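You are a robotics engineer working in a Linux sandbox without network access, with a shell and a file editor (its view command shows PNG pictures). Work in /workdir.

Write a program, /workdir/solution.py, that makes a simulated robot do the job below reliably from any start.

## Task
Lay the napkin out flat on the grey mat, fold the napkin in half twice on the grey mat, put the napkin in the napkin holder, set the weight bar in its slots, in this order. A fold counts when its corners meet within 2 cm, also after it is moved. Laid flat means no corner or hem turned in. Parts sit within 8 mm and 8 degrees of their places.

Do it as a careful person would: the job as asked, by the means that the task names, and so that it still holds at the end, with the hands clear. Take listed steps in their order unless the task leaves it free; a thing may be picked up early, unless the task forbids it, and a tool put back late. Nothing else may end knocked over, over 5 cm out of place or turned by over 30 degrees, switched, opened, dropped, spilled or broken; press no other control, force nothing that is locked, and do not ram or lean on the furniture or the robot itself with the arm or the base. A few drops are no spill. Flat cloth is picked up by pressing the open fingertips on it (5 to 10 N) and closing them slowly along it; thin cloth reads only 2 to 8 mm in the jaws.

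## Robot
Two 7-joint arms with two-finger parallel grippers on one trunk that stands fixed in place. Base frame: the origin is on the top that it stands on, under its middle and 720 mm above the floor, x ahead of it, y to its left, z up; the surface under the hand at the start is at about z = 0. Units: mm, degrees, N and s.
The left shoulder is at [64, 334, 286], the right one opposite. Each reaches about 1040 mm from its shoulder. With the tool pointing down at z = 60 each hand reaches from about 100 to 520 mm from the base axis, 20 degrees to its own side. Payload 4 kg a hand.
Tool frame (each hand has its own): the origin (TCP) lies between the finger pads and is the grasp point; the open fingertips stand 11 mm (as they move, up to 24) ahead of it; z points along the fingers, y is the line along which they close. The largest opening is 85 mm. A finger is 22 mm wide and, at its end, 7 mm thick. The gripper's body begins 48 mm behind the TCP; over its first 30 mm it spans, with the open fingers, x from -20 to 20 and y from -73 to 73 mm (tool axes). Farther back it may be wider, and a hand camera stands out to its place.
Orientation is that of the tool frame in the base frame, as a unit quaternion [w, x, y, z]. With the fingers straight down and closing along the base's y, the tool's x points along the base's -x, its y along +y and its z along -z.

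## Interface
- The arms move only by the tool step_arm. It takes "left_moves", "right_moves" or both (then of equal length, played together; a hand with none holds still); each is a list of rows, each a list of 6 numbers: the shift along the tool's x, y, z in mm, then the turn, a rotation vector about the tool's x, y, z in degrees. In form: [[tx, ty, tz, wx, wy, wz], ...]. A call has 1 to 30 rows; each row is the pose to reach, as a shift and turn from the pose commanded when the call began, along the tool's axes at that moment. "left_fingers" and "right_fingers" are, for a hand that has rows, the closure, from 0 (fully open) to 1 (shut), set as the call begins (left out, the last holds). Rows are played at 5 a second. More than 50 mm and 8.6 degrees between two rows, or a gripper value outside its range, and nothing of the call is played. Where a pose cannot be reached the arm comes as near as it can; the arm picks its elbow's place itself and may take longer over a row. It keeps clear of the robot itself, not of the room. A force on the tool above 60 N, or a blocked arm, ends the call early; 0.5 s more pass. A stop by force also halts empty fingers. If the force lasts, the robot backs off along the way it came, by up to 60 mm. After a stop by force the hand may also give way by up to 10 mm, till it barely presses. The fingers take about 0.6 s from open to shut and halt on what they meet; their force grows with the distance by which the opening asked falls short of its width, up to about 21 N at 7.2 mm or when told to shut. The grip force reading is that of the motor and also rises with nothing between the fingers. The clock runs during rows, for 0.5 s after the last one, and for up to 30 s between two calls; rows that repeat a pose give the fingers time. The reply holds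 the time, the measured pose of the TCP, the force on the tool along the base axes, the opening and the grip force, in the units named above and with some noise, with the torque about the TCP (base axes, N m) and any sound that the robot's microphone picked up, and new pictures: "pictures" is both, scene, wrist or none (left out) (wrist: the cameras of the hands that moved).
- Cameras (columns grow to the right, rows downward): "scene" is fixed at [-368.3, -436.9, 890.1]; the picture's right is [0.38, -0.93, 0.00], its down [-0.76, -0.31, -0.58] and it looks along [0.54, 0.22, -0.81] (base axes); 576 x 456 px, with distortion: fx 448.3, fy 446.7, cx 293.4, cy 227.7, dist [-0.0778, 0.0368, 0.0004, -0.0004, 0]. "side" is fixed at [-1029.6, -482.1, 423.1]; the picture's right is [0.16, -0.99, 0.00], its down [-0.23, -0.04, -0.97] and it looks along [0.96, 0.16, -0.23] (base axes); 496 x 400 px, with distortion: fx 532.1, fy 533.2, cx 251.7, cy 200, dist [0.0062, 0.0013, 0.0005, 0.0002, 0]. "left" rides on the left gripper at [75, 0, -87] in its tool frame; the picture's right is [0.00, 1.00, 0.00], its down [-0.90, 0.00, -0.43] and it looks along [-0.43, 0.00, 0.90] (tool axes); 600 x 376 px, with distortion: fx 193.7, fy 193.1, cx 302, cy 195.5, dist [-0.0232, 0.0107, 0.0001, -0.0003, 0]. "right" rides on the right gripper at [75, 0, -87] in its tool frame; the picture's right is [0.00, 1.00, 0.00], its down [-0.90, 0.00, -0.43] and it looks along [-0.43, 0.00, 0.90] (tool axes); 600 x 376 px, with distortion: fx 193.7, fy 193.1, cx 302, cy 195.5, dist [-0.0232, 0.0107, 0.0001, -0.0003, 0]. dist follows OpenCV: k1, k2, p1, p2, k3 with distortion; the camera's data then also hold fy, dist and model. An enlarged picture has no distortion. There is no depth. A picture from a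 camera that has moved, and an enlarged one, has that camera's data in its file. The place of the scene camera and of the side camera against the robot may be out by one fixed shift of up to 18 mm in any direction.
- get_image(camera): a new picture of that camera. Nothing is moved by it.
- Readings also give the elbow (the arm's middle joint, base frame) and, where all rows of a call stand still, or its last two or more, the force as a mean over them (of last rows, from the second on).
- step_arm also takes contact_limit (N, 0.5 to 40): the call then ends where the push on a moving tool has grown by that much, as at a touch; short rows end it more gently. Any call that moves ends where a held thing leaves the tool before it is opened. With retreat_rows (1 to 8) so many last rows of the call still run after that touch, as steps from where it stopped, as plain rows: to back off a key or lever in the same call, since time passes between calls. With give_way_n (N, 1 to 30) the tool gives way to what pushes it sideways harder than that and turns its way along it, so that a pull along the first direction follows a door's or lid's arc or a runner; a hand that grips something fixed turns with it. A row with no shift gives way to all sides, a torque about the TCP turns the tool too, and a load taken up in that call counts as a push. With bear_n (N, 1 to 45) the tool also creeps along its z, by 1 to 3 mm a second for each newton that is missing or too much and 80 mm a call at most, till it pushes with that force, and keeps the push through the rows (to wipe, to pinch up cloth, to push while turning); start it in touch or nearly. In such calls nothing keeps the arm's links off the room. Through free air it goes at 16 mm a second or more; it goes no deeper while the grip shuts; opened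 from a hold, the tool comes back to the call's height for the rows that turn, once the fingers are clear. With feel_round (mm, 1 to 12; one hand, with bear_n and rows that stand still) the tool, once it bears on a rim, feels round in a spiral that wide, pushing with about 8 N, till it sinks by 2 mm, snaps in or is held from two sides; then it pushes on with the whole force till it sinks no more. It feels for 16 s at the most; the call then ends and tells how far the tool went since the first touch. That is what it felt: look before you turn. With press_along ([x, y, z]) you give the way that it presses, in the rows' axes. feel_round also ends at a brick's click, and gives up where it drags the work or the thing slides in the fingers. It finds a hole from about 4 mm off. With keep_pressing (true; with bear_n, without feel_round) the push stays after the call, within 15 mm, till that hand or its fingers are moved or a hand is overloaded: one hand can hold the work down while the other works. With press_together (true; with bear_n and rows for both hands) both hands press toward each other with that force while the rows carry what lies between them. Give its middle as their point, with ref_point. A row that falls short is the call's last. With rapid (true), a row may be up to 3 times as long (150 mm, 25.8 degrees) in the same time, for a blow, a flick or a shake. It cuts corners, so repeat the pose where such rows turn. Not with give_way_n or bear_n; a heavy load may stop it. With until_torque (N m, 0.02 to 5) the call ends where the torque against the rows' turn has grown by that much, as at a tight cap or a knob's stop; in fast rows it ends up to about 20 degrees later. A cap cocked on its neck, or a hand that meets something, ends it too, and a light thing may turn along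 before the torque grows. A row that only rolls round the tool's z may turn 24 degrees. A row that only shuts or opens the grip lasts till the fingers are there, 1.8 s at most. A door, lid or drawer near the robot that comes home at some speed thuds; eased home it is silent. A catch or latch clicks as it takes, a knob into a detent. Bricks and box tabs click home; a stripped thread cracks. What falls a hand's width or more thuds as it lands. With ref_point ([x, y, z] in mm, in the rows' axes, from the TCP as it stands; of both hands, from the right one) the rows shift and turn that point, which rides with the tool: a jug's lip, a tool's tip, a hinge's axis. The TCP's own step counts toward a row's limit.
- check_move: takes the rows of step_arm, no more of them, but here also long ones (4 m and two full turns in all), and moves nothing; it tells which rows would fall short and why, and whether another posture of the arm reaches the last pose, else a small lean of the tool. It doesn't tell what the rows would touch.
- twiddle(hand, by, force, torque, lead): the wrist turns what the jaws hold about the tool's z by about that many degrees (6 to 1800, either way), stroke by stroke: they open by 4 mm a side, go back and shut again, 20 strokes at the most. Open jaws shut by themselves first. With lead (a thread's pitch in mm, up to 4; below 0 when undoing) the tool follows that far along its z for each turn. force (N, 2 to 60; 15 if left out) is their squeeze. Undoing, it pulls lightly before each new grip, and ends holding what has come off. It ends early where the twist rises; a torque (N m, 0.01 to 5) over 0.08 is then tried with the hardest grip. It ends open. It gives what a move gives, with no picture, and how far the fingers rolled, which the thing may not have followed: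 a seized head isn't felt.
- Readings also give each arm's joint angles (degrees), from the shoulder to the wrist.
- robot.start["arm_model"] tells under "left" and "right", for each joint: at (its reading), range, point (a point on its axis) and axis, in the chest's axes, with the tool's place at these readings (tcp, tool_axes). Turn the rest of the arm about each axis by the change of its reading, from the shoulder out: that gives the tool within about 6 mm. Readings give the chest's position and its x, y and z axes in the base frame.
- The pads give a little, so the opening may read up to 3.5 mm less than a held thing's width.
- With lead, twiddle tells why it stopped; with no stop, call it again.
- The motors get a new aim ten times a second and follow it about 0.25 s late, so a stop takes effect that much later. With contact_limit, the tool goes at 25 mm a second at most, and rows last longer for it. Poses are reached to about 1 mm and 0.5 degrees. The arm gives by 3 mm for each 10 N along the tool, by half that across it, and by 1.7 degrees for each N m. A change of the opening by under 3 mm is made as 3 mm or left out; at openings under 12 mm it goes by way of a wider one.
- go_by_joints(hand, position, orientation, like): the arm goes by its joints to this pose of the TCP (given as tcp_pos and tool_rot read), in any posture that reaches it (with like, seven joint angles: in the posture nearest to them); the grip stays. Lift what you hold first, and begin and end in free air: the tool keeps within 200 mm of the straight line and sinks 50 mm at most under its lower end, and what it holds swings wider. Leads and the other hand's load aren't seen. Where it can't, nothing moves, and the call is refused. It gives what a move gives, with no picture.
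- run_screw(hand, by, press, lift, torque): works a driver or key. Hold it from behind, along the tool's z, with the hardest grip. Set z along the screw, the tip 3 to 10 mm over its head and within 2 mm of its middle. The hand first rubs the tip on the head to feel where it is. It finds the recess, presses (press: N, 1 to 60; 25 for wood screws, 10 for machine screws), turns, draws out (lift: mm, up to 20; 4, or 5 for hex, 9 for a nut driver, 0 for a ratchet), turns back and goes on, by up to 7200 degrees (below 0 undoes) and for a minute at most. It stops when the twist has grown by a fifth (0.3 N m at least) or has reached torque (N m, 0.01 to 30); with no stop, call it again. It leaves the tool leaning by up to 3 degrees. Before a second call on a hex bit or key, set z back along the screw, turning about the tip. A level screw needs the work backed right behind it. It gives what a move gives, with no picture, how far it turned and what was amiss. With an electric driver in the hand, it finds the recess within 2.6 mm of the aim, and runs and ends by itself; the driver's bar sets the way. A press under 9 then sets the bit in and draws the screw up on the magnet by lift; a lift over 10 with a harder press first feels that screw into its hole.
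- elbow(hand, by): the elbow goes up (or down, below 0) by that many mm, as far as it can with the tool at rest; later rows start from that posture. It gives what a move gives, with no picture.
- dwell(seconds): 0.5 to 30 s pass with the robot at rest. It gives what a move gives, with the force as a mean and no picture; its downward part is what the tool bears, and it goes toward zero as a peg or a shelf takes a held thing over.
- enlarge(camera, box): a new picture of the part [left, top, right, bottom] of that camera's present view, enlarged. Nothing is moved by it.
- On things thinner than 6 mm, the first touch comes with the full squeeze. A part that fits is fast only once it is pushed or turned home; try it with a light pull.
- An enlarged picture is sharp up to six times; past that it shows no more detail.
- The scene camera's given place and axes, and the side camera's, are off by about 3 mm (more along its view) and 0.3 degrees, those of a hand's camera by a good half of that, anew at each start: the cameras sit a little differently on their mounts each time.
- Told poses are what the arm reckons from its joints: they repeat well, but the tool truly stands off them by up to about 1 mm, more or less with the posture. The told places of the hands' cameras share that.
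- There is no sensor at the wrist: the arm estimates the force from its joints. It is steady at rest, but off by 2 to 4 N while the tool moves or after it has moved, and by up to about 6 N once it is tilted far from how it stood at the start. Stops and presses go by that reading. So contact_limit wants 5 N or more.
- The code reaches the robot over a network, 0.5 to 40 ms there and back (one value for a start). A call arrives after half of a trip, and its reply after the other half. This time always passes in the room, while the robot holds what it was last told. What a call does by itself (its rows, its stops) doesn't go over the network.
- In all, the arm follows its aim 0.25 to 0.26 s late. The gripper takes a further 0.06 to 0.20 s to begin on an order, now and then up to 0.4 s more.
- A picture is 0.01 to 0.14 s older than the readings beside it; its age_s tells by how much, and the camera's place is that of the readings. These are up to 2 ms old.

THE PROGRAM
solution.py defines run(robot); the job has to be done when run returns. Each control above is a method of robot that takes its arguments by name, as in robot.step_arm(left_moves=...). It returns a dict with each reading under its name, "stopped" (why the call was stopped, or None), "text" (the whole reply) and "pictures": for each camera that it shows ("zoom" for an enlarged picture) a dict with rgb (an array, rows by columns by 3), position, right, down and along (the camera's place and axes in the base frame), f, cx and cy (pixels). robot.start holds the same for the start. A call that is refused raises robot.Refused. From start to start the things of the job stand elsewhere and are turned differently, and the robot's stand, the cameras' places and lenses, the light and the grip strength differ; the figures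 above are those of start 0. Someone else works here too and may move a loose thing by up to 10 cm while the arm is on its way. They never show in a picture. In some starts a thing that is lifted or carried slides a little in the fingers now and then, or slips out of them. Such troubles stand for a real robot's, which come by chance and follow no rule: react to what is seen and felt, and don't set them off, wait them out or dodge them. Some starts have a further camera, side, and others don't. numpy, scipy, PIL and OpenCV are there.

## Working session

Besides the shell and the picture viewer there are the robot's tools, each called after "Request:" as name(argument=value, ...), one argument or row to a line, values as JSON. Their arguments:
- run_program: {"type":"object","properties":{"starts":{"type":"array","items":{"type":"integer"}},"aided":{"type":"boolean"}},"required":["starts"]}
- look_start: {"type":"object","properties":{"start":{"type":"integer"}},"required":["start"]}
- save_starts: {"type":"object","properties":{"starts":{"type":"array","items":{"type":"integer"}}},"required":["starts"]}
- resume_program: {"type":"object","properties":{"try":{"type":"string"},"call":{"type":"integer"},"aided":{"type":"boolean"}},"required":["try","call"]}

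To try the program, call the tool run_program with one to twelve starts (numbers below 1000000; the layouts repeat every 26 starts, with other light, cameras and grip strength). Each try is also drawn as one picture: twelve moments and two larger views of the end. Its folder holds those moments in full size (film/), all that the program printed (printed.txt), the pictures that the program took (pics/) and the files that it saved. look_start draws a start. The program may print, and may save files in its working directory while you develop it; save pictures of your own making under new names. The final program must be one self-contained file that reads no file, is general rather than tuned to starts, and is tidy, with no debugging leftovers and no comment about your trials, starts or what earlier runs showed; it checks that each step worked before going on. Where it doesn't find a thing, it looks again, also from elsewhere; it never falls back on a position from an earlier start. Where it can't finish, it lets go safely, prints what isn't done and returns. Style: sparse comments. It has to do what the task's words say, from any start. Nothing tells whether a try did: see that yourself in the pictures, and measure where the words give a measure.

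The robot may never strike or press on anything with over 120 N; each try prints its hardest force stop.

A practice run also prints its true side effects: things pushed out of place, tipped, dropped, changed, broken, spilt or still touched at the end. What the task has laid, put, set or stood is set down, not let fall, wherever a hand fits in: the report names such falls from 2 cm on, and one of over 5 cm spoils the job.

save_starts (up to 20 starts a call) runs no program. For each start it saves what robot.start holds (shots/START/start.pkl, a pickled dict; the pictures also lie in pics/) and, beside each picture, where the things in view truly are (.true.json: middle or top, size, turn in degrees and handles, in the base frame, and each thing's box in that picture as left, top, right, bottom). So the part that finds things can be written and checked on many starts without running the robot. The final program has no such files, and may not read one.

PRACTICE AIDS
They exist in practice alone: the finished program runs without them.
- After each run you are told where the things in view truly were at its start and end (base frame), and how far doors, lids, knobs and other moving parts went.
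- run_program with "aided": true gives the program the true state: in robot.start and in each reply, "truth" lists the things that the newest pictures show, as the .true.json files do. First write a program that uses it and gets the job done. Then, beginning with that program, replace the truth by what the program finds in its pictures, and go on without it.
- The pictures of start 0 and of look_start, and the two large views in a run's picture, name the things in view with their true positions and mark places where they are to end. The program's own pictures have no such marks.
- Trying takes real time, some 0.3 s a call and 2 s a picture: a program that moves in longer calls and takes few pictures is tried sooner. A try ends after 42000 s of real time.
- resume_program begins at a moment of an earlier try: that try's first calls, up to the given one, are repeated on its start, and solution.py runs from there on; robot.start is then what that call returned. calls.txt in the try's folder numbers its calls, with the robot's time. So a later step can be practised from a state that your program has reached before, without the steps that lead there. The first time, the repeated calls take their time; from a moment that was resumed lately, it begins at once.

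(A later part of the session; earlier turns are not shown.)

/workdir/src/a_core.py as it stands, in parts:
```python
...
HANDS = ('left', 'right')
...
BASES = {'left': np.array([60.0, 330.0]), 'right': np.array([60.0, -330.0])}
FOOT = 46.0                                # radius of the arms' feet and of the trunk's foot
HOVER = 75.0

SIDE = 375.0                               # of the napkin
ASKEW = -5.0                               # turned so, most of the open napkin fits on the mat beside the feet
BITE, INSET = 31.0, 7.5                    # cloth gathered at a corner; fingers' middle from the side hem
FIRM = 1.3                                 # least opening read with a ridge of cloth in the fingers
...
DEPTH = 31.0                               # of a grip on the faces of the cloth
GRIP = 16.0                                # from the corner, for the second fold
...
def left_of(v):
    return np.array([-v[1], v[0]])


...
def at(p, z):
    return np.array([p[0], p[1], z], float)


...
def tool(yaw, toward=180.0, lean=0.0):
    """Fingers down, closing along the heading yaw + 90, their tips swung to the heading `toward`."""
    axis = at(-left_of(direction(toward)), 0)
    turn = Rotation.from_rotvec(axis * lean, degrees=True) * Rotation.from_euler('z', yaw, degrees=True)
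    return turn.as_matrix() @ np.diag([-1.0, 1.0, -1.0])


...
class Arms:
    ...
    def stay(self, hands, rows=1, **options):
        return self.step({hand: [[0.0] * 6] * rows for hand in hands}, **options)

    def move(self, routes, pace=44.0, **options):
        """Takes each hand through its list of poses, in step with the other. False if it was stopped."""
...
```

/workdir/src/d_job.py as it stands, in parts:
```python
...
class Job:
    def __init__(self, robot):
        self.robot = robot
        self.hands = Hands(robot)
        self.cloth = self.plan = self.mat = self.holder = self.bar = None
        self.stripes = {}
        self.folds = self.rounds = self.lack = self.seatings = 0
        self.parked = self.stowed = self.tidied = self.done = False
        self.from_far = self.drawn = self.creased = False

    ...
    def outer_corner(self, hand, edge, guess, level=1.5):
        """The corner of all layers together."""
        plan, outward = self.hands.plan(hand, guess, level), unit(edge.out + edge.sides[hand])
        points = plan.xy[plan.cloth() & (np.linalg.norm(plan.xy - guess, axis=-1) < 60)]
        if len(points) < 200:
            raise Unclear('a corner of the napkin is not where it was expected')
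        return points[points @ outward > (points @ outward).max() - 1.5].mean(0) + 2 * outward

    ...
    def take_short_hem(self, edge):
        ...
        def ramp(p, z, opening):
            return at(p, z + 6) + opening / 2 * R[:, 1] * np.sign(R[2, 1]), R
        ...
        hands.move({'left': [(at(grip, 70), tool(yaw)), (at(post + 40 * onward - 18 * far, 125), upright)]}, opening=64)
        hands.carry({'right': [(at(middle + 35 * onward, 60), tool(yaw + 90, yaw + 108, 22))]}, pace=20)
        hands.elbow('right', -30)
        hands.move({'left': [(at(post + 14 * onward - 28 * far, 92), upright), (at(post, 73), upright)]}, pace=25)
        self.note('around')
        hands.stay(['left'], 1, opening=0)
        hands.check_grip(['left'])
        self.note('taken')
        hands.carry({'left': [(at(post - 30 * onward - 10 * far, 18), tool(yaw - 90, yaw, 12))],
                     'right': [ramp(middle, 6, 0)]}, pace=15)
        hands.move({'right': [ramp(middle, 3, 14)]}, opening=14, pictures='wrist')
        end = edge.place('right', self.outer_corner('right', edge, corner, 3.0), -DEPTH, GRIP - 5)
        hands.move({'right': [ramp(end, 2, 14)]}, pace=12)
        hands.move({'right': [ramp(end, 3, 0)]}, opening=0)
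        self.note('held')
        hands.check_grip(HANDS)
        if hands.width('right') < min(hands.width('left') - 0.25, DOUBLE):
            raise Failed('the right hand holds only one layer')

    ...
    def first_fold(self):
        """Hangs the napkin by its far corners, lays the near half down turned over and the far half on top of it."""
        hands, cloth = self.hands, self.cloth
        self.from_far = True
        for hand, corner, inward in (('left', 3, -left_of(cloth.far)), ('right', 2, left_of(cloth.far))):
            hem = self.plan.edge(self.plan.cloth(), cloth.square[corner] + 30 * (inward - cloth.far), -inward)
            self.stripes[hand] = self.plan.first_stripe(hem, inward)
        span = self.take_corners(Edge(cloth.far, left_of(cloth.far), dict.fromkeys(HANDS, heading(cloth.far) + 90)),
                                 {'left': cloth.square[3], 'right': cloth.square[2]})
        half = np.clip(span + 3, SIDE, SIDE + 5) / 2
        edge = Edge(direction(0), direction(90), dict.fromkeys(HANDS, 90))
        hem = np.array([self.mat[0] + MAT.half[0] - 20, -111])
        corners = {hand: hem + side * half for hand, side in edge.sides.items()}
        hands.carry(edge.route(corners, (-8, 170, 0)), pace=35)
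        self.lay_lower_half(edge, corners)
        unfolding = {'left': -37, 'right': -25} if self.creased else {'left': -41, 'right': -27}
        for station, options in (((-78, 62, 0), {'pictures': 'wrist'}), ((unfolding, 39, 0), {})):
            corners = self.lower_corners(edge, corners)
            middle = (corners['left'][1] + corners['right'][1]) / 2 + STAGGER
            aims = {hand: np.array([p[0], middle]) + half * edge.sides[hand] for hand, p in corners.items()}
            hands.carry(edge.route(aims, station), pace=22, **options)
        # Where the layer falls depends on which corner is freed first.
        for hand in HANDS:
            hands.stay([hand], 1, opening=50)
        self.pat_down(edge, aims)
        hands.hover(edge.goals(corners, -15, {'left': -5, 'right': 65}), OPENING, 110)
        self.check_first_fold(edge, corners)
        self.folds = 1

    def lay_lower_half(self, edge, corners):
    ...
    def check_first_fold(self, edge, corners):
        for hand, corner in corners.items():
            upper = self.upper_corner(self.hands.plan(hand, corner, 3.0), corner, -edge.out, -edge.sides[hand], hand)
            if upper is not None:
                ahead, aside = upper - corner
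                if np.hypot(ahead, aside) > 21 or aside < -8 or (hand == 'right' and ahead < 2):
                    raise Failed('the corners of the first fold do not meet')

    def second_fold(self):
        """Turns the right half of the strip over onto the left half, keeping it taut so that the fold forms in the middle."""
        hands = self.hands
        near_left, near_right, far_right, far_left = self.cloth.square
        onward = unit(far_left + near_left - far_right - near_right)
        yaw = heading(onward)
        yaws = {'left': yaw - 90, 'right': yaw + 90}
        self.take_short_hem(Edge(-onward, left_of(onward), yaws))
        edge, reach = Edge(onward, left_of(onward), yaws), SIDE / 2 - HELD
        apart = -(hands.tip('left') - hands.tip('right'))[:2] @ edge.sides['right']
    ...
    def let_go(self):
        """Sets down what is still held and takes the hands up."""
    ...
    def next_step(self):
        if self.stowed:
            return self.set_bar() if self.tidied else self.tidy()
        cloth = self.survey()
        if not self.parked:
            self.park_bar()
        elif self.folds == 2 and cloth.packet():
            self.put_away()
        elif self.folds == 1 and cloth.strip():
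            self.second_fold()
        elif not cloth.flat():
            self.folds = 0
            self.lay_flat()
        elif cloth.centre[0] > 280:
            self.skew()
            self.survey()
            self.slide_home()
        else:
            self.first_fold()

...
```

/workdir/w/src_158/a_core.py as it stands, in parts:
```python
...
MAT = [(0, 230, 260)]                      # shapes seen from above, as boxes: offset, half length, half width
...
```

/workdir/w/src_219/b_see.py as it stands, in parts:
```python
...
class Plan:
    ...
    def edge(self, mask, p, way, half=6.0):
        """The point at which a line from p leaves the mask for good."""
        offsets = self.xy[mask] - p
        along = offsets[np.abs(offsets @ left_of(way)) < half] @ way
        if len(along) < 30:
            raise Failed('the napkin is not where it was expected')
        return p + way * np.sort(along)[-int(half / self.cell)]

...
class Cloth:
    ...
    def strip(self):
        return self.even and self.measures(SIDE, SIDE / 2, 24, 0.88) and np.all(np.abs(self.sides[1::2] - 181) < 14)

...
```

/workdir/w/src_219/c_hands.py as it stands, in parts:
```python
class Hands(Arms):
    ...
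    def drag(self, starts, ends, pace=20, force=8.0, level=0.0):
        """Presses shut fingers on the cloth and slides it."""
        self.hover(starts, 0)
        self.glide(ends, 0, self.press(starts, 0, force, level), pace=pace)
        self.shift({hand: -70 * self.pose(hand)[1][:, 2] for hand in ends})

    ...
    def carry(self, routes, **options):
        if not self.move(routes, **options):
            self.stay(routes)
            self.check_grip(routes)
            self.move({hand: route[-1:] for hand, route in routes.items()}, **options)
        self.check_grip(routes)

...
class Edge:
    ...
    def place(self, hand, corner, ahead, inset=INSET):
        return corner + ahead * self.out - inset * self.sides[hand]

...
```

```bash
cd /workdir && cat src/b_see.py
```

```text
def project(picture, points):
    axes = np.array([picture['right'], picture['down'], picture['along']], float)
    q = (np.asarray(points, float) - picture['position']) @ axes.T
    x, y = (q[..., i] / np.maximum(q[..., 2], 1e-3) for i in (0, 1))
    if picture.get('dist') is not None:
        k1, k2, p1, p2, k3 = picture['dist']
        r2 = np.minimum(x * x + y * y, 6.0)
        k = 1 + r2 * (k1 + r2 * (k2 + r2 * k3))
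        x, y = (x * k + 2 * p1 * x * y + p2 * (r2 + 2 * x * x), y * k + p1 * (r2 + 2 * y * y) + 2 * p2 * x * y)
    return np.stack([picture['cx'] + picture['f'] * x, picture['cy'] + picture.get('fy', picture['f']) * y], -1)


def disc(radius):
    return cv2.getStructuringElement(cv2.MORPH_ELLIPSE, (2 * int(radius) + 1,) * 2)


def opened(mask, radius):
    return cv2.morphologyEx(mask.astype(np.uint8), cv2.MORPH_OPEN, disc(radius)) > 0


def closed(mask, radius):
    return cv2.morphologyEx(mask.astype(np.uint8), cv2.MORPH_CLOSE, disc(radius)) > 0


def grown(mask, radius):
    return cv2.dilate(mask.astype(np.uint8), disc(radius)) > 0


def largest(mask):
    count, labels, stats, _ = cv2.connectedComponentsWithStats(mask.astype(np.uint8))
    return labels == 1 + np.argmax(stats[1:, cv2.CC_STAT_AREA]) if count > 1 else mask


class Plan:
    """A picture redrawn as seen from straight above, on a level plane; rows run along x, columns along y."""

    def __init__(self, picture, low, high, z=0.0, cell=1.5, fingers=False):
        self.low, self.cell = np.array(low, float), cell
        x, y = np.meshgrid(np.arange(low[0], high[0], cell), np.arange(low[1], high[1], cell), indexing='ij')
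        self.xy = np.stack([x, y], -1)
        uv = project(picture, np.stack([x, y, np.full_like(x, z)], -1)).astype(np.float32)
        height, width = picture['rgb'].shape[:2]
        self.seen = self.clear = (uv > 1).all(-1) & (uv < [width - 2, height - 2]).all(-1)
        if fingers:
            u, v = (uv - [picture['cx'], picture['cy']]).transpose(2, 0, 1) / picture['f']
            self.clear = self.seen & ((v < 0.05) | (np.abs(u) > 0.6 + v))
        self.rgb = cv2.remap(np.asarray(picture['rgb'], np.float32), uv[..., 0], uv[..., 1], cv2.INTER_LINEAR,
                             borderMode=cv2.BORDER_REPLICATE) + 4

    def outline(self, mask):
        contours, _ = cv2.findContours(mask.astype(np.uint8), cv2.RETR_EXTERNAL, cv2.CHAIN_APPROX_NONE)
        return max(contours, key=len)[:, 0, ::-1] * self.cell + self.low

    def wood(self):
        """About one on the wooden top, about zero on everything grey, black or red."""
        yellow = cv2.GaussianBlur(self.rgb[..., 1] - self.rgb[..., 2], (0, 0), 0.7)
        low, high = np.percentile(yellow[self.seen], (15, 92))
        return np.clip((yellow - low) / max(high - low, 10), 0, 0.8) / 0.8

    def moved(self, values, by):
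        shift = np.float32([[1, 0, by[1] / self.cell], [0, 1, by[0] / self.cell]])
        return cv2.warpAffine(values, shift, values.shape[1::-1], borderMode=cv2.BORDER_REPLICATE)

    def corner(self, mask, guess, outward, reach=45.0):
        """The mask's corner near a guess and the directions of its two hems, the clockwise one first."""
        contours, _ = cv2.findContours(mask.astype(np.uint8), cv2.RETR_EXTERNAL, cv2.CHAIN_APPROX_NONE)
        cells = np.concatenate([np.zeros((0, 2), int)] + [c[:, 0, ::-1] for c in contours if len(c) > 80])
        points = cells[~grown(~self.clear, 5 / self.cell)[tuple(cells.T)]] * self.cell + self.low
        near = points[np.linalg.norm(points - guess, axis=1) < reach]
        if len(near) < 20:
            return None
        tip = near[np.argmax(near @ outward)]
        away = np.linalg.norm(points - tip, axis=1)
        lines = []
        for side in (1, -1):
            hem = points[(away > 7) & (away < 36) & (side * (points - tip) @ left_of(outward) > 0)]
            if len(hem) < 10:
                return None
            line = cv2.fitLine(hem.astype(np.float32), cv2.DIST_HUBER, 1.0, 0.01, 0.01)[:, 0].astype(float)
            lines.append((line[2:], line[:2] * np.sign(line[:2] @ (line[2:] - tip))))
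        (a, u), (b, v) = lines
        if abs(u @ v) > 0.6:
            return None
        crossing = a + np.linalg.solve(np.array([u, -v]).T, b - a)[0] * u
        return (crossing if np.linalg.norm(crossing - tip) < 8 else tip), u, v

    def edge(self, mask, p, way, half=6.0):
        """The point at which a line from p leaves the mask for good."""
        offsets = self.xy[mask] - p
        along = offsets[np.abs(offsets @ left_of(way)) < half] @ way
        if len(along) < 30:
            raise Failed('the napkin is not where it was expected')
        return p + way * np.sort(along)[-int(half / self.cell)]

    def stripes(self):
        return opened(self.cloth() & ~self.red(), 1.5 / self.cell)

    def first_stripe(self, p, way):
        """How far from p the middle of the first stripe lies that crosses a line, or None."""
        offsets = self.xy[self.stripes()] - p
        along = offsets[(np.abs(offsets @ left_of(way)) < 8) & (offsets @ way > 22) & (offsets @ way < 75)] @ way
        if len(along) * self.cell ** 2 < 50:
            return None
        return np.median(along[along < np.percentile(along, 5) + 10])

    def top_corner(self, guess, along, across, stripe):
        """The uppermost layer's corner, told by where its first stripe ends; both directions point inward."""
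        lengths, widths = np.arange(50, -35, -1.0), np.arange(-24, 24.1, 0.5)
        cells = (guess + lengths[:, None, None] * along + (stripe + widths[:, None]) * across - self.low) / self.cell
        i, j = cells.astype(np.float32).transpose(2, 0, 1)
        rows = cv2.remap(self.stripes().astype(np.uint8), j, i, cv2.INTER_NEAREST) > 0
        if not rows[0].any():
            return None
        track = [min(widths[rows[0]], key=abs)]
        for row in rows:
            near = widths[row & (np.abs(widths - track[-1]) < 8)]
            if len(near) < 6:
                break
            track.append(near.mean())
            if len(track) > 9 and abs(track[-1] - track[-5]) > 2.8:
                del track[-2:]
                break
        return guess + lengths[len(track) - 2] * along + track[-4] * across if len(track) > 8 else None

    def even(self, mask):
        """Whether the stripes run the same way all over the cloth."""
        slope = np.stack(np.gradient(cv2.GaussianBlur(np.log(self.rgb[..., 1]), (0, 0), 1.5 / self.cell)), -1)
        depth = cv2.distanceTransform(mask.astype(np.uint8), cv2.DIST_L2, 5) * self.cell
        slope *= (depth > 16)[..., None]
        ways = np.linalg.eigh(np.einsum('ijk,ijl->kl', slope, slope))[1]
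        along, across = (cv2.blur((slope @ way) ** 2, (int(60 / self.cell),) * 2) for way in ways.T)
        return (along < 0.7 * across)[depth > 36].all()

    def red(self):
        r, g, b = np.log(cv2.GaussianBlur(self.rgb, (0, 0), 0.7)).transpose(2, 0, 1)
        return (r + b - 2 * g > 0.26) & (r - g > 0.3) & (r > np.log(35)) & self.seen

    def cloth(self):
        """The red cloth together with its light stripes."""
        red = opened(self.red(), 1)
        if not red.any():
            return red
        r, g, b = cv2.GaussianBlur(self.rgb, (0, 0), 0.7).transpose(2, 0, 1).copy()
        spread = 6 / self.cell
        shade = cv2.GaussianBlur(r * red, (0, 0), spread) / (cv2.GaussianBlur(red.astype(np.float32), (0, 0), spread) + 1e-6)
        stripes = b > 1.2 * cv2.morphologyEx(b, cv2.MORPH_OPEN, disc(10 / self.cell))
        stripes &= grown(red, 10 / self.cell) & self.seen & (r > 0.88 * shade)
        inner = stripes & closed(red, 6 / self.cell)
        stripes &= g / b < 1.07 * np.median((g / b)[inner if inner.any() else red])
        return opened(closed(red | stripes, 4.5 / self.cell), 4.5 / self.cell)

    def pile(self):
        """The folded cloth together with the light hems of its lower layers."""
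        red, light = largest(closed(self.red(), 6 / self.cell)), self.rgb[..., 1]
        stripes = light[red & self.stripes()]
        hems = grown(red, 9 / self.cell) & (light > 0.8 * np.median(stripes if len(stripes) else np.inf))
        return largest(opened(closed(red | hems, 3 / self.cell), 4 / self.cell))


class Box:
    """A rectangle that stands out by being wooden, or by not being so."""

    def __init__(self, length, width, wooden=False):
        self.half, self.wooden = np.array([length, width]) / 2, wooden
        self.size = np.linalg.norm(self.half)

    def scores(self, plan, yaws):
        values = (plan.wood() if self.wooden else 1 - plan.wood()).astype(np.float32)
        half = int((self.size + 10) / plan.cell)
        grid = np.stack(np.mgrid[-half:half + 1, -half:half + 1], -1) * plan.cell
        for yaw in yaws:
            inside = (self.half - np.abs(grid @ np.array([direction(yaw), direction(yaw + 90)]).T)).min(-1)
            shape = np.clip(inside / plan.cell + 0.5, 0, 1).astype(np.float32)
            kernel = shape - cv2.GaussianBlur(shape, (0, 0), 5 / plan.cell)
            yield cv2.filter2D(values, -1, kernel / (kernel * shape).sum())


class Bar:
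    """A light shaft with a crosspiece at each end or, fallen over, with the knob on its left.
    Each part differs in colour from both of its flanks."""
    size = 128.0

    def __init__(self, fallen=False):
        self.fallen = fallen
        self.height, self.period = (19, 360) if fallen else (10, 180)

    def scores(self, plan, yaws):
        light = (plan.rgb[..., 1] > 0.33 * np.percentile(plan.rgb[plan.seen][:, 1], 75)) & plan.seen & ~plan.red()
        colour = cv2.GaussianBlur(np.log(plan.rgb + 20), (0, 0), 1.2 / plan.cell)
        colour = 3 * colour - 2 * colour.mean(-1, keepdims=True)

        def line(flank):
            a, b = (colour - plan.moved(colour, side * flank) for side in (1, -1))
            a, b, between = (np.sqrt(np.einsum('ijk,ijk->ij', c, c)) for c in (a, b, a - b))
            return np.tanh(1.5 * np.maximum(a + b - between, 0)) * light
        for yaw in yaws:
            u, v = direction(yaw), direction(yaw + 90)
            shaft, cross = line((5 + 2 * plan.cell) * v), line(((12 if self.fallen else 3.3) + 2 * plan.cell) * u)
            shaft = sum(plan.moved(shaft, t * u) for t in (-18, -6, 6, 18)) / 4
            places = ((0, -15), (0, -23)) if self.fallen else product((124.7, -124.7), (10, -10))
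            parts = [plan.moved(shaft, t * u) for t in (-96, -48, 48, 96)]
            parts += [plan.moved(cross, t * u + s * v) for t, s in places]
            yield np.exp(np.log(np.array(parts) + 0.02).mean(0))


MAT, HOLDER, KNOB, BAR, FALLEN_BAR = Box(460, 520), Box(235, 235), Box(22, 22, wooden=True), Bar(), Bar(fallen=True)


def locate(picture, shape, z, low, high, yaws):
    """Score, place and heading of a shape whose middle lies between two points; found roughly and then finely."""
    scores = []
    for cell in (2.0, 0.8):
        plan = Plan(picture, np.subtract(low, shape.size + 20), np.add(high, shape.size + 20), z, cell)
        where = ((plan.xy >= low) & (plan.xy <= high)).all(-1)
        table = np.array([score[where] for score in shape.scores(plan, yaws)])
        turn, index = np.unravel_index(np.argmax(table), table.shape)
        scores.append(float(table[turn, index]))
        place, yaw = plan.xy[where][index], float(yaws[turn])
        low, high, yaws = place - 5, place + 5, yaw + np.arange(-2, 2.1, 0.25)
    return scores[0], place, yaw


def between_posts(picture, centre, yaw):
    """The holder's middle, told by the posts that flank its slots and stand out dark beside the rim."""
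    plan = Plan(picture, centre - 140, centre + 140, POSTS, 0.5)
    ahead, aside = ((plan.xy - centre) @ direction(yaw + turn) for turn in (0, 90))
    shifts = []
    for side in (1, -1):
        band = (np.abs(ahead) < 40) & (np.abs(aside - side * 114) < 3)
        light = plan.rgb[band][:, 0]
        shifts.append(ahead[band][light <= np.percentile(light, (10, 90)).mean()].mean())
    return centre + np.clip(np.mean(shifts), -5, 5) * direction(yaw)


def polygon_area(points):
    x, y = points[..., 0], points[..., 1]
    return (x * np.roll(y, -1, -1) - y * np.roll(x, -1, -1)).sum(-1) / 2


class Cloth:
    """The napkin's outline. Corners go near-left, near-right, far-right, far-left; side i starts at corner i."""

    def __init__(self, plan, mask):
        if mask.sum() * plan.cell ** 2 < 2000:
            raise Unclear('the napkin was not found')
        self.mask, self.outline, self.even = mask, plan.outline(mask), plan.even(mask)
        if polygon_area(self.outline) < 0:
            self.outline = self.outline[::-1]
        self.area = polygon_area(self.outline)
        self.contour = self.outline.astype(np.float32)
        hull = cv2.approxPolyDP(cv2.convexHull(self.contour), 2.0, True)[:, 0].astype(float)
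        if len(hull) < 4:
            hull = cv2.convexHull(self.contour)[:, 0].astype(float)
        fours = hull[np.array(list(combinations(range(len(hull)), 4)))]
        four = fours[np.argmax(np.abs(polygon_area(fours)))]
        if polygon_area(four) < 0:
            four = four[::-1]
        sides = np.array([unit(v) for v in np.roll(four, -1, 0) - four])
        self.corners = np.roll(four, -np.argmax(np.roll(sides[:, 1], 2) - sides[:, 1]), 0)
        self.lengths = np.linalg.norm(np.roll(self.corners, -1, 0) - self.corners, axis=1)
        self.centre = self.corners.mean(0)
        self.square = np.array([self.sharp_corner(i) for i in range(4)])
        self.sides = np.linalg.norm(np.roll(self.square, -1, 0) - self.square, axis=1)
        near_left, near_right, far_right, far_left = self.square
        self.far = unit(far_left + far_right - near_left - near_right - left_of(far_left + near_left - far_right - near_right))

    def measures(self, width, depth, slack, fill):
        """Whether it is a rectangle of about that size."""
        diagonals = np.linalg.norm(self.corners[:2] - self.corners[2:], axis=1)
        return (np.all(np.abs(self.lengths - [width, depth] * 2) < slack) and np.ptp(diagonals) < 2 * slack
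                and self.area > fill * width * depth)

    def flat(self):
        """Whether it lies open, with no corner or hem turned in."""
        return (self.even and self.measures(SIDE, SIDE, 24, 0.935) and self.sides.min() > SIDE - 20
                and all(self.depth(p) > -10 for p in self.square))

    def strip(self):
        return self.even and self.measures(SIDE, SIDE / 2, 24, 0.88) and np.all(np.abs(self.sides[1::2] - 181) < 14)

    def packet(self):
        return self.even and self.measures(SIDE / 2, SIDE / 2, 35, 0.82)

    def ends(self, far):
        """The left and the right end of the far or the near side, at least a hand's width apart."""
        left, right = self.corners[[3, 2] if far else [0, 1]]
        if left[1] - right[1] < 150:
            out = self.outline[:, 0] * (1 if far else -1)
            tip = self.outline[np.argmax(out)]
            other = self.outline[np.argmax(out + 10 * np.minimum(np.abs(self.outline[:, 1] - tip[1]), 180))]
            right, left = sorted((tip, other), key=lambda p: p[1])
        return {'left': left, 'right': right}

    def side_points(self, i):
        a, b = (np.argmin(np.linalg.norm(self.outline - self.corners[k % 4], axis=1)) for k in (i, i + 1))
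        return np.roll(self.outline, -a, 0)[:(b - a) % len(self.outline) + 1]

    def sharp_corner(self, i):
        """Where the two hems that meet at a corner cross."""
        lines = []
        for side in (i - 1, i):
            points = self.side_points(side)
            away = np.linalg.norm(points - self.corners[i], axis=1)
            points = points[(away > 10) & (away < 60)].astype(np.float32)
            if len(points) < 5:
                return self.corners[i]
            lines.append(cv2.fitLine(points, cv2.DIST_HUBER, 1.5, 0.01, 0.01)[:, 0].astype(float))
        a, b = lines
        t = np.linalg.lstsq(np.array([a[:2], -b[:2]]).T, b[2:] - a[2:], rcond=1e-2)[0]
        crossing = a[2:] + t[0] * a[:2]
        return crossing if np.linalg.norm(crossing - self.corners[i]) < 15 else self.corners[i]

    def depth(self, p):
        """How far p lies inside the outline."""
        return cv2.pointPolygonTest(self.contour, (float(p[0]), float(p[1])), True)

    def inside(self, p, depth):
        """The first point from p toward the middle that lies so deep inside the outline."""
        way = unit(self.centre - p)
        for t in np.arange(0, np.linalg.norm(self.centre - p), 2.0):
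            if self.depth(p + t * way) >= depth:
                return p + t * way
        return self.centre
```

```bash
cd /workdir && grep -n "elbow" src/*.py && sed -n 28,42p src/d_job.py && grep -n "" runs/226_start233/calls.txt | sed -n '1,3p;128,150p' | cut -c1-140
```

```text
src/a_core.py:182:    def elbow(self, hand, by):
src/a_core.py:184:            self.now = self.robot.elbow(hand=hand, by=by)
src/a_core.py:186:    def raise_elbows(self):
src/a_core.py:189:                self.elbow(hand, 300)
src/d_job.py:155:        hands.elbow('right', -30)
src/d_job.py:343:        hands.raise_elbows()

    def clear_hands(self):
        """Raises both hands and takes the right one aside, into a posture from which it turns either way."""
        hands = self.hands
        with suppress(Failed):
            hands.shift({hand: (0, 0, max(130 - hands.tip(hand)[2], 0)) for hand in HANDS}, opening=OPENING)
        if hands.tip('left')[2] < 120:
            hands.shift({'left': (0, 100, 130 - hands.tip('left')[2])})
        if np.linalg.norm(hands.tip('left') - hands.tip('right')) < 260:
            hands.shift({'right': (50, -200, max(190 - hands.tip('right')[2], 60))})
        hands.swing('right', ((420, -520, 250), tool(90)), [-28, 20, 0, 90, 0, 70, -70])

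    def survey(self):
        """Looks down on the napkin."""
        hands = self.hands
1:1 0.8 s step_arm
2:2 5.7 s go_by_joints
3:3 10.4 s go_by_joints
128:128 246.7 s step_arm
129:129 247.6 s step_arm
130:130 248.5 s step_arm
131:131 249.4 s step_arm
132:132 250.6 s step_arm
133:133 252.2 s step_arm
134:134 253.3 s step_arm
135:135 254.4 s step_arm
136:136 256.3 s step_arm
137:137 257.2 s step_arm
138:138 258.5 s step_arm
139:139 259.6 s step_arm
140:140 262.9 s step_arm
141:141 265.2 s step_arm
142:142 266.5 s step_arm
143:143 267.9 s step_arm
144:144 270.0 s step_arm
145:145 271.2 s step_arm
146:146 273.5 s step_arm
147:147 274.8 s step_arm
148:148 275.6 s step_arm
149:149 275.6 s get_image
150:150 276.4 s step_arm
```

```bash
cd /workdir && python3 - <<'E'
p='src/d_job.py'; s=open(p).read()
old="""        hands.carry({'left': [(at(post - 30 * onward - 10 * far, 18), tool(yaw - 90, yaw, 12))],
                     'right': [ramp(middle, 6, 0)]}, pace=15)
        hands.move({'right': [ramp(middle, 3, 14)]}, opening=14, pictures='wrist')
        end = edge.place('right', self.outer_corner('right', edge, corner, 3.0), -DEPTH, GRIP - 5)
"""
new="""        rest = post - 30 * onward - 10 * far
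        room = max(BASES['right'][0] + SHOULDER - rest[0], 0) * far
        hands.carry({'left': [(at(rest + room, 18), tool(yaw - 90, yaw, 12))], 'right': [ramp(middle + room, 6, 0)]}, pace=15)
        hands.move({'right': [ramp(middle + room, 3, 14)]}, opening=14, pictures='wrist')
        end = edge.place('right', self.outer_corner('right', edge, corner + room, 3.0), -DEPTH, GRIP - 5)
"""
assert old in s
open(p,'w').write(s.replace(old,new))
p='src/a_core.py'; s=open(p).read()
old="""HOVER = 75.0
"""
new="""SHOULDER = 162.0                           # distance that the left hand keeps from the right arm's axis
HOVER = 75.0
"""
open(p,'w').write(s.replace(old,new))
E
cat > w/e28.py <<'E'

_init = Job.__init__
def init(self, robot):
    _init(self, robot); self.parked = self.from_far = True; self.folds = 1
    self.mat = np.array([182., -180]); self.stripes = {'left': 43., 'right': 35.}
    self.hands.shut = dict.fromkeys(HANDS, True)
    self.hands.stay(HANDS, pictures='wrist'); self.let_go()
Job.__init__ = init
def stop(self): self.done = True
Job.set_bar = stop
NOTES = (); ELB = True
E
sh mk.sh w/e28.py
```

```text
1524 solution.py
```

Request:
resume_program(
  try="226_start233",
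  call=148,
  aided=true,
)

```text
start 233: the program ran to its end; ended at 583 s after 190 calls; force stops 0; side effects: none; picture: runs/228_start233/film.png
truly, at the start (base frame, mm): napkin middle [247.0, -68.0, 10.0], its own corners [[165.0, 106.0, 1.0], [92.0, -159.0, 2.0], [211.0, -177.0, 2.0], [344.0, 56.0, 4.0]], 53% lying open; grey mat top [182.0, -180.0, 0.0], turned -90.0 degrees; napkin holder top [100.0, -580.0, 4.0], turned -90.0 degrees; weight bar middle [290.0, -459.0, 17.0], turned -103.0 degrees; napkin holder middle [100.0, -580.0, 21.0], turned -90.0 degrees
truly, at the end (base frame, mm): napkin middle [283.0, -131.0, 2.0], its own corners [[395.0, 44.0, 2.0], [343.0, -328.0, 1.0], [343.0, -327.0, 2.0], [400.0, 47.0, 1.0]], 52% lying open; grey mat top [182.0, -180.0, 0.0], turned -90.0 degrees; napkin holder top [100.0, -580.0, 4.0], turned -90.0 degrees; weight bar middle [600.0, -570.0, 17.0], turned 90.0 degrees; napkin holder middle [100.0, -580.0, 21.0], turned -90.0 degrees
Not done: fold it again; put it in the holder; set the weight bar in its slots
Troubles: an arm could not reach its place
```

```bash
cd /workdir && sed -n 1,75p runs/228_start233/log.txt | cut -c1-200 | sed 's/ r[0-9]* / /; s/  */ /g'
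```

```text
init:1 t276.3 l[211,-272,28] F[1,1,1] w2.0 r[352,-282,24] F[0,-2,0] w2.0 E[193,-32,454][213,-646,517] | [[396,56,2],[368,-300,42],[367,-301,44],[402,60,1]] 0.49 58.0
 LETGO None
rise:1 t277.2 l[211,-272,30] F[0,0,0] w2.0 r[353,-283,30] F[1,-2,0] w2.0 E[192,-32,455][209,-644,523] | [[396,56,2],[368,-300,48],[368,-302,50],[402,60,1]] 0.49 60.0
let_go:1 t278.7 l[211,-272,30] F[0,0,0] w50.4 r[353,-283,30] F[1,-2,0] w50.4 E[193,-32,455][209,-644,523] | [[396,56,2],[362,-310,24],[365,-310,24],[402,60,1]] 0.51 27.0
clear_hands:3 t279.6 l[211,-272,83] F[1,0,0] w85.2 r[352,-282,97] F[0,-2,-1] w85.2 E[188,-23,476][167,-613,578] | [[396,56,2],[365,-316,1],[367,-316,1],[402,60,1]] 0.51 16.0
 TEXT left hand out of reach, approached as far as the arm can: row 2 (row 2: the arm would meet the other arm; short by 14.0 mm and 0.0 degrees)
clear_hands:3 t280.7 l[210,-171,130] F[0,0,0] w85.2 r[353,-282,97] F[0,-2,-1] w85.2 E[202,63,578][167,-615,577] | [[396,56,2],[365,-316,1],[367,-316,1],[402,60,1]] 0.51 16.0
clear_hands:6 t282.5 l[210,-172,130] F[1,0,0] w85.2 r[403,-483,191] F[0,-2,1] w85.2 E[202,61,577][127,-629,575] | [[396,56,2],[365,-316,1],[367,-316,1],[402,60,1]] 0.51 16.0
swing right [-29.9, 15.4, -2.5, 94.5, 0.8, 70.0, -62.7] 287.8
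clear_hands:1 t288.6 l[210,-172,130] F[1,0,0] w85.2 r[420,-520,250] F[0,0,-2] w85.2 E[202,61,577][154,-391,691] | [[396,56,2],[365,-316,1],[367,-316,1],[402,60,1]] 0.51 16.0
swing right [-29.9, 15.5, -2.5, 94.5, 0.8, 70.0, -62.7] 289.3
swing left [36.8, 14.7, -4.2, 70.0, -8.2, 87.4, 49.1] 292.2
 SEEN area 0.506 no dep -4.1 corners [[215, 68], [180, -310], [365, -314], [401, 55]] len [380.0, 185.0, 371.0, 186.0] sides [385.0, 184.0, 384.0, 188.0] square [[213, 70], [181, -313], [364, -320],
 TRUE folds 1 open 0.51 top 16.0 mid [293.0, -124.0, 2.0] d03 7 d12 2 spread 377.8 [[396,56,2],[365,-316,1],[367,-316,1],[402,60,1]]
take_short_:7 t295.0 l[330,-99,120] F[1,1,0] w70.4 r[420,-400,150] F[0,-2,0] w70.4 E[203,129,627][180,-385,686] | [[396,56,2],[365,-316,1],[367,-316,1],[402,60,1]] 0.51 16.0
take_short_:8 t297.4 l[192,-244,75] F[0,-1,1] w64.3 r[250,-368,60] F[1,-3,1] w64.3 E[148,26,563][47,-666,539] | [[396,56,2],[365,-316,1],[367,-316,1],[402,60,1]] 0.51 16.0
 EDGE [ 200. -265.] 175 [ 187. -263.5]
pinch_fold:2 t298.4 l[194,-264,35] F[1,-1,1] w31.2 r[251,-368,59] F[1,-2,2] w64.3 E[152,1,531][47,-666,539] | [[396,56,2],[365,-316,1],[367,-316,1],[402,60,1]] 0.51 16.0
press:2 t299.4 l[193,-264,3] F[1,1,1] w31.2 r[251,-368,59] F[1,-2,2] w64.3 E[137,-11,521][47,-666,539] | [[396,56,2],[365,-316,1],[367,-316,1],[402,60,1]] 0.51 16.0
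press:2 t300.4 l[194,-263,-1] F[1,3,5] w31.6 r[251,-368,59] F[1,-2,2] w64.3 E[138,-11,519][47,-666,539] | [[396,56,2],[365,-316,1],[367,-316,1],[402,60,1]] 0.51 16.0
press:2 t301.3 l[194,-263,-1] F[1,4,7] w31.6 r[251,-368,59] F[1,-2,2] w64.3 E[139,-11,519][47,-666,539] | [[396,56,2],[365,-316,1],[367,-316,1],[402,60,1]] 0.51 16.0
pinch:1 t302.4 l[195,-265,0] F[1,1,9] w1.6 r[251,-368,60] F[1,-2,2] w64.3 E[138,-11,519][47,-666,539] | [[396,53,2],[355,-321,1],[354,-321,2],[402,55,1]] 0.5 16.0
 P take_short_hem second_fold left -3.08 -3.00 7.1 1.6
take_short_:6 t304.9 l[195,-263,48] F[2,0,1] w1.6 r[251,-368,59] F[1,-2,2] w64.3 E[181,61,586][47,-666,539] | [[395,45,2],[344,-328,1],[343,-328,2],[400,47,1]] 0.5 76.0
take_short_:3 t306.0 l[195,-263,48] F[2,0,0] w1.6 r[214,-315,33] F[2,-3,0] w64.3 E[181,61,586][55,-682,517] | [[395,45,2],[344,-328,1],[343,-328,2],[400,47,1]] 0.5 76.0
take_short_:4 t310.1 l[194,-263,48] F[-1,2,0] w1.6 r[219,-272,32] F[2,-4,0] w64.3 E[181,61,586][-20,-738,219] | [[395,45,2],[343,-328,1],[342,-328,2],[400,47,1]] 0.5 76.0
take_short_:3 t311.3 l[195,-264,28] F[2,1,1] w1.6 r[249,-271,24] F[0,-3,0] w44.4 E[165,30,562][13,-743,218] | [[395,44,2],[345,-327,1],[346,-326,2],[400,47,1]] 0.5 51.0
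take_short_:2 t312.8 l[189,-264,12] F[2,0,-1] w1.6 r[250,-280,17] F[1,-1,1] w24.4 E[152,-6,521][2,-740,212] | [[395,44,2],[344,-326,1],[344,-326,2],[400,47,1]] 0.5 28.0
take_short_:1 t314.0 l[189,-264,12] F[2,0,-1] w1.6 r[249,-288,10] F[1,-1,4] w2.0 E[152,-6,521][-10,-736,199] | [[395,44,2],[342,-327,1],[342,-325,2],[400,47,1]] 0.5 28.0
take_short_:1 t315.1 l[189,-264,12] F[2,0,-1] w39.6 r[249,-288,10] F[1,-1,4] w2.0 E[152,-6,521][-10,-736,199] | [[395,44,2],[342,-327,1],[342,-325,2],[400,47,1]] 0.51 25.0
take_short_:14 t317.0 l[191,-244,90] F[-1,0,0] w63.6 r[249,-288,10] F[1,-1,4] w2.0 E[158,31,565][-10,-736,199] | [[395,44,2],[342,-327,1],[342,-325,2],[400,47,1]] 0.51 25.0
 TEXT left hand out of reach, approached as far as the arm can: row 7 (row 7: the arm would meet the other arm; short by 4.0 mm and 5.0 degrees)
 LETGO an arm could not reach its place
rise:1 t318.4 l[192,-244,90] F[-1,0,0] w63.6 r[248,-288,29] F[1,-2,-1] w2.0 E[158,30,564][-5,-741,220] | [[395,44,2],[336,-328,7],[338,-327,9],[400,47,1]] 0.5 45.0
let_go:1 t319.5 l[192,-245,90] F[-1,0,0] w63.6 r[248,-288,29] F[1,-2,-1] w50.4 E[158,30,564][-5,-741,220] | [[395,44,2],[342,-328,1],[343,-328,2],[400,47,1]] 0.52 19.0
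clear_hands:3 t320.8 l[191,-247,100] F[-3,4,12] w85.2 r[251,-291,60] F[4,-8,-12] w83.6 E[151,37,574][0,-745,247] | [[395,44,2],[343,-328,1],[343,-327,2],[400,47,1]] 0.52 16.0
 TEXT left hand out of reach, approached as far as the arm can: row 1 (row 1: the arm would meet the other arm; short by 12.0 mm and 0.0 degrees)
clear_hands:3 t321.9 l[192,-146,125] F[2,1,1] w85.2 r[249,-288,63] F[0,-2,0] w85.2 E[151,109,632][0,-745,250] | [[395,44,2],[343,-328,1],[343,-327,2],[400,47,1]] 0.52 16.0
clear_hands:6 t323.6 l[192,-146,124] F[2,0,0] w85.2 r[298,-488,190] F[1,-2,0] w85.2 E[151,107,631][-23,-741,319] | [[395,44,2],[343,-328,1],[343,-327,2],[400,47,1]] 0.52 16.0
swing right [-29.5, 15.5, -2.1, 94.4, 0.8, 70.3, -62.7] 329.0
clear_hands:1 t329.7 l[192,-145,131] F[0,1,1] w85.2 r[420,-520,250] F[2,-1,-1] w85.2 E[150,110,633][156,-390,691] | [[395,44,2],[343,-328,1],[343,-327,2],[400,47,1]] 0.52 16.0
swing right [-29.5, 15.6, -2.1, 94.4, 0.8, 70.3, -62.7] 330.4
swing left [36.0, 14.5, -5.4, 70.4, -7.8, 86.9, 48.6] 332.6
 SEEN area 0.504 no dep -3.9 corners [[215, 64], [160, -306], [342, -324], [400, 43]] len [375.0, 184.0, 372.0, 186.0] sides [380.0, 182.0, 384.0, 187.0] square [[213, 67], [160, -310], [341, -331],
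 TRUE folds 1 open 0.52 top 16.0 mid [283.0, -131.0, 2.0] d03 6 d12 1 spread 379.3 [[395,44,2],[343,-328,1],[343,-327,2],[400,47,1]]
take_short_:7 t335.4 l[329,-98,121] F[0,0,0] w70.4 r[421,-400,150] F[1,-2,-1] w70.4 E[206,132,627][179,-384,686] | [[395,44,2],[343,-328,1],[343,-327,2],[400,47,1]] 0.52 16.0
take_short_:8 t337.7 l[175,-241,74] F[1,0,0] w64.3 r[227,-368,59] F[1,-1,0] w64.3 E[143,27,566][-3,-669,527] | [[395,44,2],[343,-328,1],[343,-327,2],[400,47,1]] 0.52 16.0
 EDGE [ 182. -263.] 172 [ 168.4 -260.8]
pinch_fold:2 t338.6 l[173,-262,36] F[1,1,2] w31.2 r[227,-369,59] F[1,-1,0] w64.3 E[148,3,536][0,-668,529] | [[395,44,2],[343,-328,1],[343,-327,2],[400,47,1]] 0.52 16.0
press:2 t340.1 l[174,-263,31] F[0,1,2] w31.2 r[227,-369,59] F[1,-1,0] w64.3 E[143,1,535][0,-668,529] | [[395,44,2],[343,-328,1],[343,-327,2],[400,47,1]] 0.52 16.0
 TEXT left hand out of reach, approached as far as the arm can: row 1 (row 1: the arm would meet the robot's body; short by 6.0 mm and 2.0 degrees)
 LETGO an arm could not reach its place
clear_hands:3 t341.7 l[174,-263,39] F[0,0,1] w85.2 r[228,-369,82] F[1,-2,0] w85.2 E[142,4,539][-10,-652,548] | [[395,44,2],[343,-328,1],[343,-327,2],[400,47,1]] 0.52 16.0
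 TEXT left hand out of reach, approached as far as the arm can: row 1 (row 1: the arm would meet the other arm; short by 26.0 mm and 0.0 degrees)
clear_hands:4 t343.2 l[175,-161,130] F[1,2,1] w85.2 r[228,-369,82] F[1,-2,0] w85.2 E[136,104,632][-10,-652,548] | [[395,44,2],[343,-328,1],[343,-327,2],[400,47,1]] 0.52 16.0
clear_hands:6 t345.1 l[175,-162,130] F[1,1,1] w85.2 r[279,-568,191] F[0,-3,1] w85.2 E[136,103,632][3,-653,550] | [[395,44,2],[343,-328,1],[343,-327,2],[400,47,1]] 0.52 16.0
swing right [-30.6, 15.7, -3.5, 94.3, 1.1, 70.3, -63.0] 350.7
clear_hands:1 t351.4 l[175,-162,131] F[1,1,0] w85.2 r[420,-520,250] F[1,0,-1] w85.2 E[136,103,632][155,-392,691] | [[395,44,2],[343,-328,1],[343,-327,2],[400,47,1]] 0.52 16.0
swing right [-30.6, 15.7, -3.5, 94.3, 1.1, 70.3, -63.0] 352.2
swing left [37.0, 14.6, -4.2, 70.2, -7.9, 87.3, 48.8] 354.5
 SEEN area 0.505 no dep -4.1 corners [[214, 66], [160, -304], [341, -326], [396, 48]] len [373.0, 183.0, 378.0, 184.0] sides [381.0, 183.0, 385.0, 187.0] square [[213, 67], [159, -310], [341, -331],
 TRUE folds 1 open 0.52 top 16.0 mid [283.0, -131.0, 2.0] d03 6 d12 1 spread 379.3 [[395,44,2],[343,-328,1],[343,-327,2],[400,47,1]]
take_short_:7 t356.7 l[329,-100,120] F[0,0,0] w70.4 r[420,-400,150] F[-1,-1,0] w70.4 E[203,130,627][179,-386,686] | [[395,44,2],[343,-328,1],[343,-327,2],[400,47,1]] 0.52 16.0
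take_short_:8 t358.9 l[175,-242,75] F[1,1,0] w64.3 r[227,-369,58] F[0,-1,2] w64.3 E[141,27,566][-4,-670,526] | [[395,44,2],[343,-328,1],[343,-327,2],[400,47,1]] 0.52 16.0
 EDGE [ 181. -263.] 172 [ 168.3 -260.7]
pinch_fold:2 t359.9 l[175,-261,35] F[1,0,0] w31.2 r[227,-369,58] F[0,-1,1] w64.3 E[145,2,536][-1,-669,528] | [[395,44,2],[343,-328,1],[343,-327,2],[400,47,1]] 0.52 16.0
press:2 t360.6 l[174,-261,32] F[1,0,1] w31.2 r[227,-369,58] F[0,-1,1] w64.3 E[138,2,537][-1,-669,528] | [[395,44,2],[343,-328,1],[343,-327,2],[400,47,1]] 0.52 16.0
 TEXT left hand out of reach, approached as far as the arm can: row 1 (row 1: the arm would meet the robot's body; short by 5.0 mm and 2.0 degrees)
 LETGO an arm could not reach its place
clear_hands:3 t361.9 l[175,-261,37] F[-1,0,-2] w84.8 r[227,-369,82] F[1,-2,0] w85.2 E[138,4,540][-10,-651,548] | [[395,44,2],[343,-328,1],[343,-327,2],[400,47,1]] 0.52 16.0
 TEXT left hand out of reach, approached as far as the arm can: row 1 (row 1: the arm would meet the other arm; short by 27.0 mm and 0.0 degrees)
clear_hands:4 t363.4 l[174,-161,130] F[1,0,0] w84.8 r[227,-369,82] F[1,-2,0] w85.2 E[131,104,633][-10,-652,548] | [[395,44,2],[343,-328,1],[343,-327,2],[400,47,1]] 0.52 16.0
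clear_hands:6 t365.1 l[174,-161,129] F[1,0,-1] w84.8 r[277,-569,190] F[1,-2,0] w85.2 E[132,103,633][3,-653,550] | [[395,44,2],[343,-328,1],[343,-327,2],[400,47,1]] 0.52 16.0
swing right [-30.7, 15.7, -3.6, 94.3, 1.2, 70.3, -63.0] 370.8
clear_hands:1 t371.5 l[175,-161,130] F[1,1,-1] w84.8 r[420,-521,250] F[0,-1,-2] w85.2 E[131,104,633][155,-393,691] | [[395,44,2],[343,-328,1],[343,-327,2],[400,47,1]] 0.52 16.0
```

```bash
cd /workdir && python3 - <<'E'
p='src/d_job.py'; s=open(p).read()
new="""        hands.carry({'left': [(at(post - 30 * onward - 10 * far, 18), tool(yaw - 90, yaw, 12))],
                     'right': [ramp(middle, 6, 0)]}, pace=15)
        hands.move({'right': [ramp(middle, 3, 14)]}, opening=14, pictures='wrist')
        end = edge.place('right', self.outer_corner('right', edge, corner, 3.0), -DEPTH, GRIP - 5)
"""
old="""        rest = post - 30 * onward - 10 * far
        room = max(BASES['right'][0] + SHOULDER - rest[0], 0) * far
        hands.carry({'left': [(at(rest + room, 18), tool(yaw - 90, yaw, 12))], 'right': [ramp(middle + room, 6, 0)]}, pace=15)
        hands.move({'right': [ramp(middle + room, 3, 14)]}, opening=14, pictures='wrist')
        end = edge.place('right', self.outer_corner('right', edge, corner + room, 3.0), -DEPTH, GRIP - 5)
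"""
assert old in s
s=s.replace(old,new)
s=s.replace("""    def second_fold(self):
""","""    def draw_strip(self):
        \"\"\"Slides the strip away from the right shoulder, to where both hands have room at its end.\"\"\"
        cloth, starts, ends = self.cloth, {}, {}
        for hand, side in zip(HANDS, (1, -1)):
            aside = side * (cloth.sides[2] / 2 - 45)
            starts[hand] = cloth.square[2:].mean(0) - 45 * cloth.far + aside * left_of(cloth.far), tool(90)
            ends[hand] = (self.mat[0] + MAT.half[0] - 45, MIDLINE + aside), tool(90)
        self.hands.drag(starts, ends, pace=8)

    def second_fold(self):
""")
s=s.replace("""hem = np.array([self.mat[0] + MAT.half[0] - 20, -111])""","""hem = np.array([self.mat[0] + MAT.half[0] - 20, MIDLINE])""")
s=s.replace("""        elif self.folds == 1 and cloth.strip():
            self.second_fold()
""","""        elif self.folds == 1 and cloth.strip() and self.strip_tries < 7:
            self.strip_tries += 1
            if cloth.square[1][0] < BASES['right'][0] + SHOULDER:
                self.draw_strip()
            else:
                self.second_fold()
""")
s=s.replace("""        self.check_first_fold(edge, corners)
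        self.folds = 1
""","""        self.check_first_fold(edge, corners)
        self.folds, self.strip_tries = 1, 0
""")
s=s.replace("self.folds = self.rounds = self.lack = self.seatings = 0","self.folds = self.rounds = self.strip_tries = self.lack = self.seatings = 0")
open(p,'w').write(s)
p='src/a_core.py'; s=open(p).read()
s=s.replace("""SHOULDER = 162.0                           # distance that the left hand keeps from the right arm's axis
""","""SHOULDER = 156.0                           # the left hand gets no nearer to the right arm's axis
""")
s=s.replace("""BITE, INSET =""","""MIDLINE = -111.0                           # of the first fold, where both hands reach their corners
BITE, INSET =""")
open(p,'w').write(s)
E
grep -n "" runs/228_start233/calls.txt | awk '$2>292 && $2<296' ; sh mk.sh w/e28.py
```

```text
159:159 292.2 s go_by_joints
160:160 292.3 s enlarge
161:161 295.0 s step_arm
1537 solution.py
```

Request:
resume_program(
  try="226_start233",
  call=148,
  aided=true,
)

```text
start 233: the program ran to its end; ended at 417 s after 73 calls; force stops 0; side effects: none; picture: runs/229_start233/film.png
truly, at the start (base frame, mm): napkin middle [247.0, -68.0, 10.0], its own corners [[165.0, 106.0, 1.0], [92.0, -159.0, 2.0], [211.0, -177.0, 2.0], [344.0, 56.0, 4.0]], 53% lying open; grey mat top [182.0, -180.0, 0.0], turned -90.0 degrees; napkin holder top [100.0, -580.0, 4.0], turned -90.0 degrees; weight bar middle [290.0, -459.0, 17.0], turned -103.0 degrees; napkin holder middle [100.0, -580.0, 21.0], turned -90.0 degrees
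truly, at the end (base frame, mm): napkin middle [105.0, -580.0, 8.0], its own corners [[195.0, -669.0, 5.0], [187.0, -667.0, 12.0], [203.0, -663.0, 13.0], [205.0, -673.0, 5.0]], 27% lying open; grey mat top [182.0, -180.0, 0.0], turned -90.0 degrees; napkin holder top [100.0, -580.0, 4.0], turned -90.0 degrees; weight bar middle [600.0, -570.0, 17.0], turned 90.0 degrees; napkin holder middle [100.0, -580.0, 21.0], turned -90.0 degrees
```

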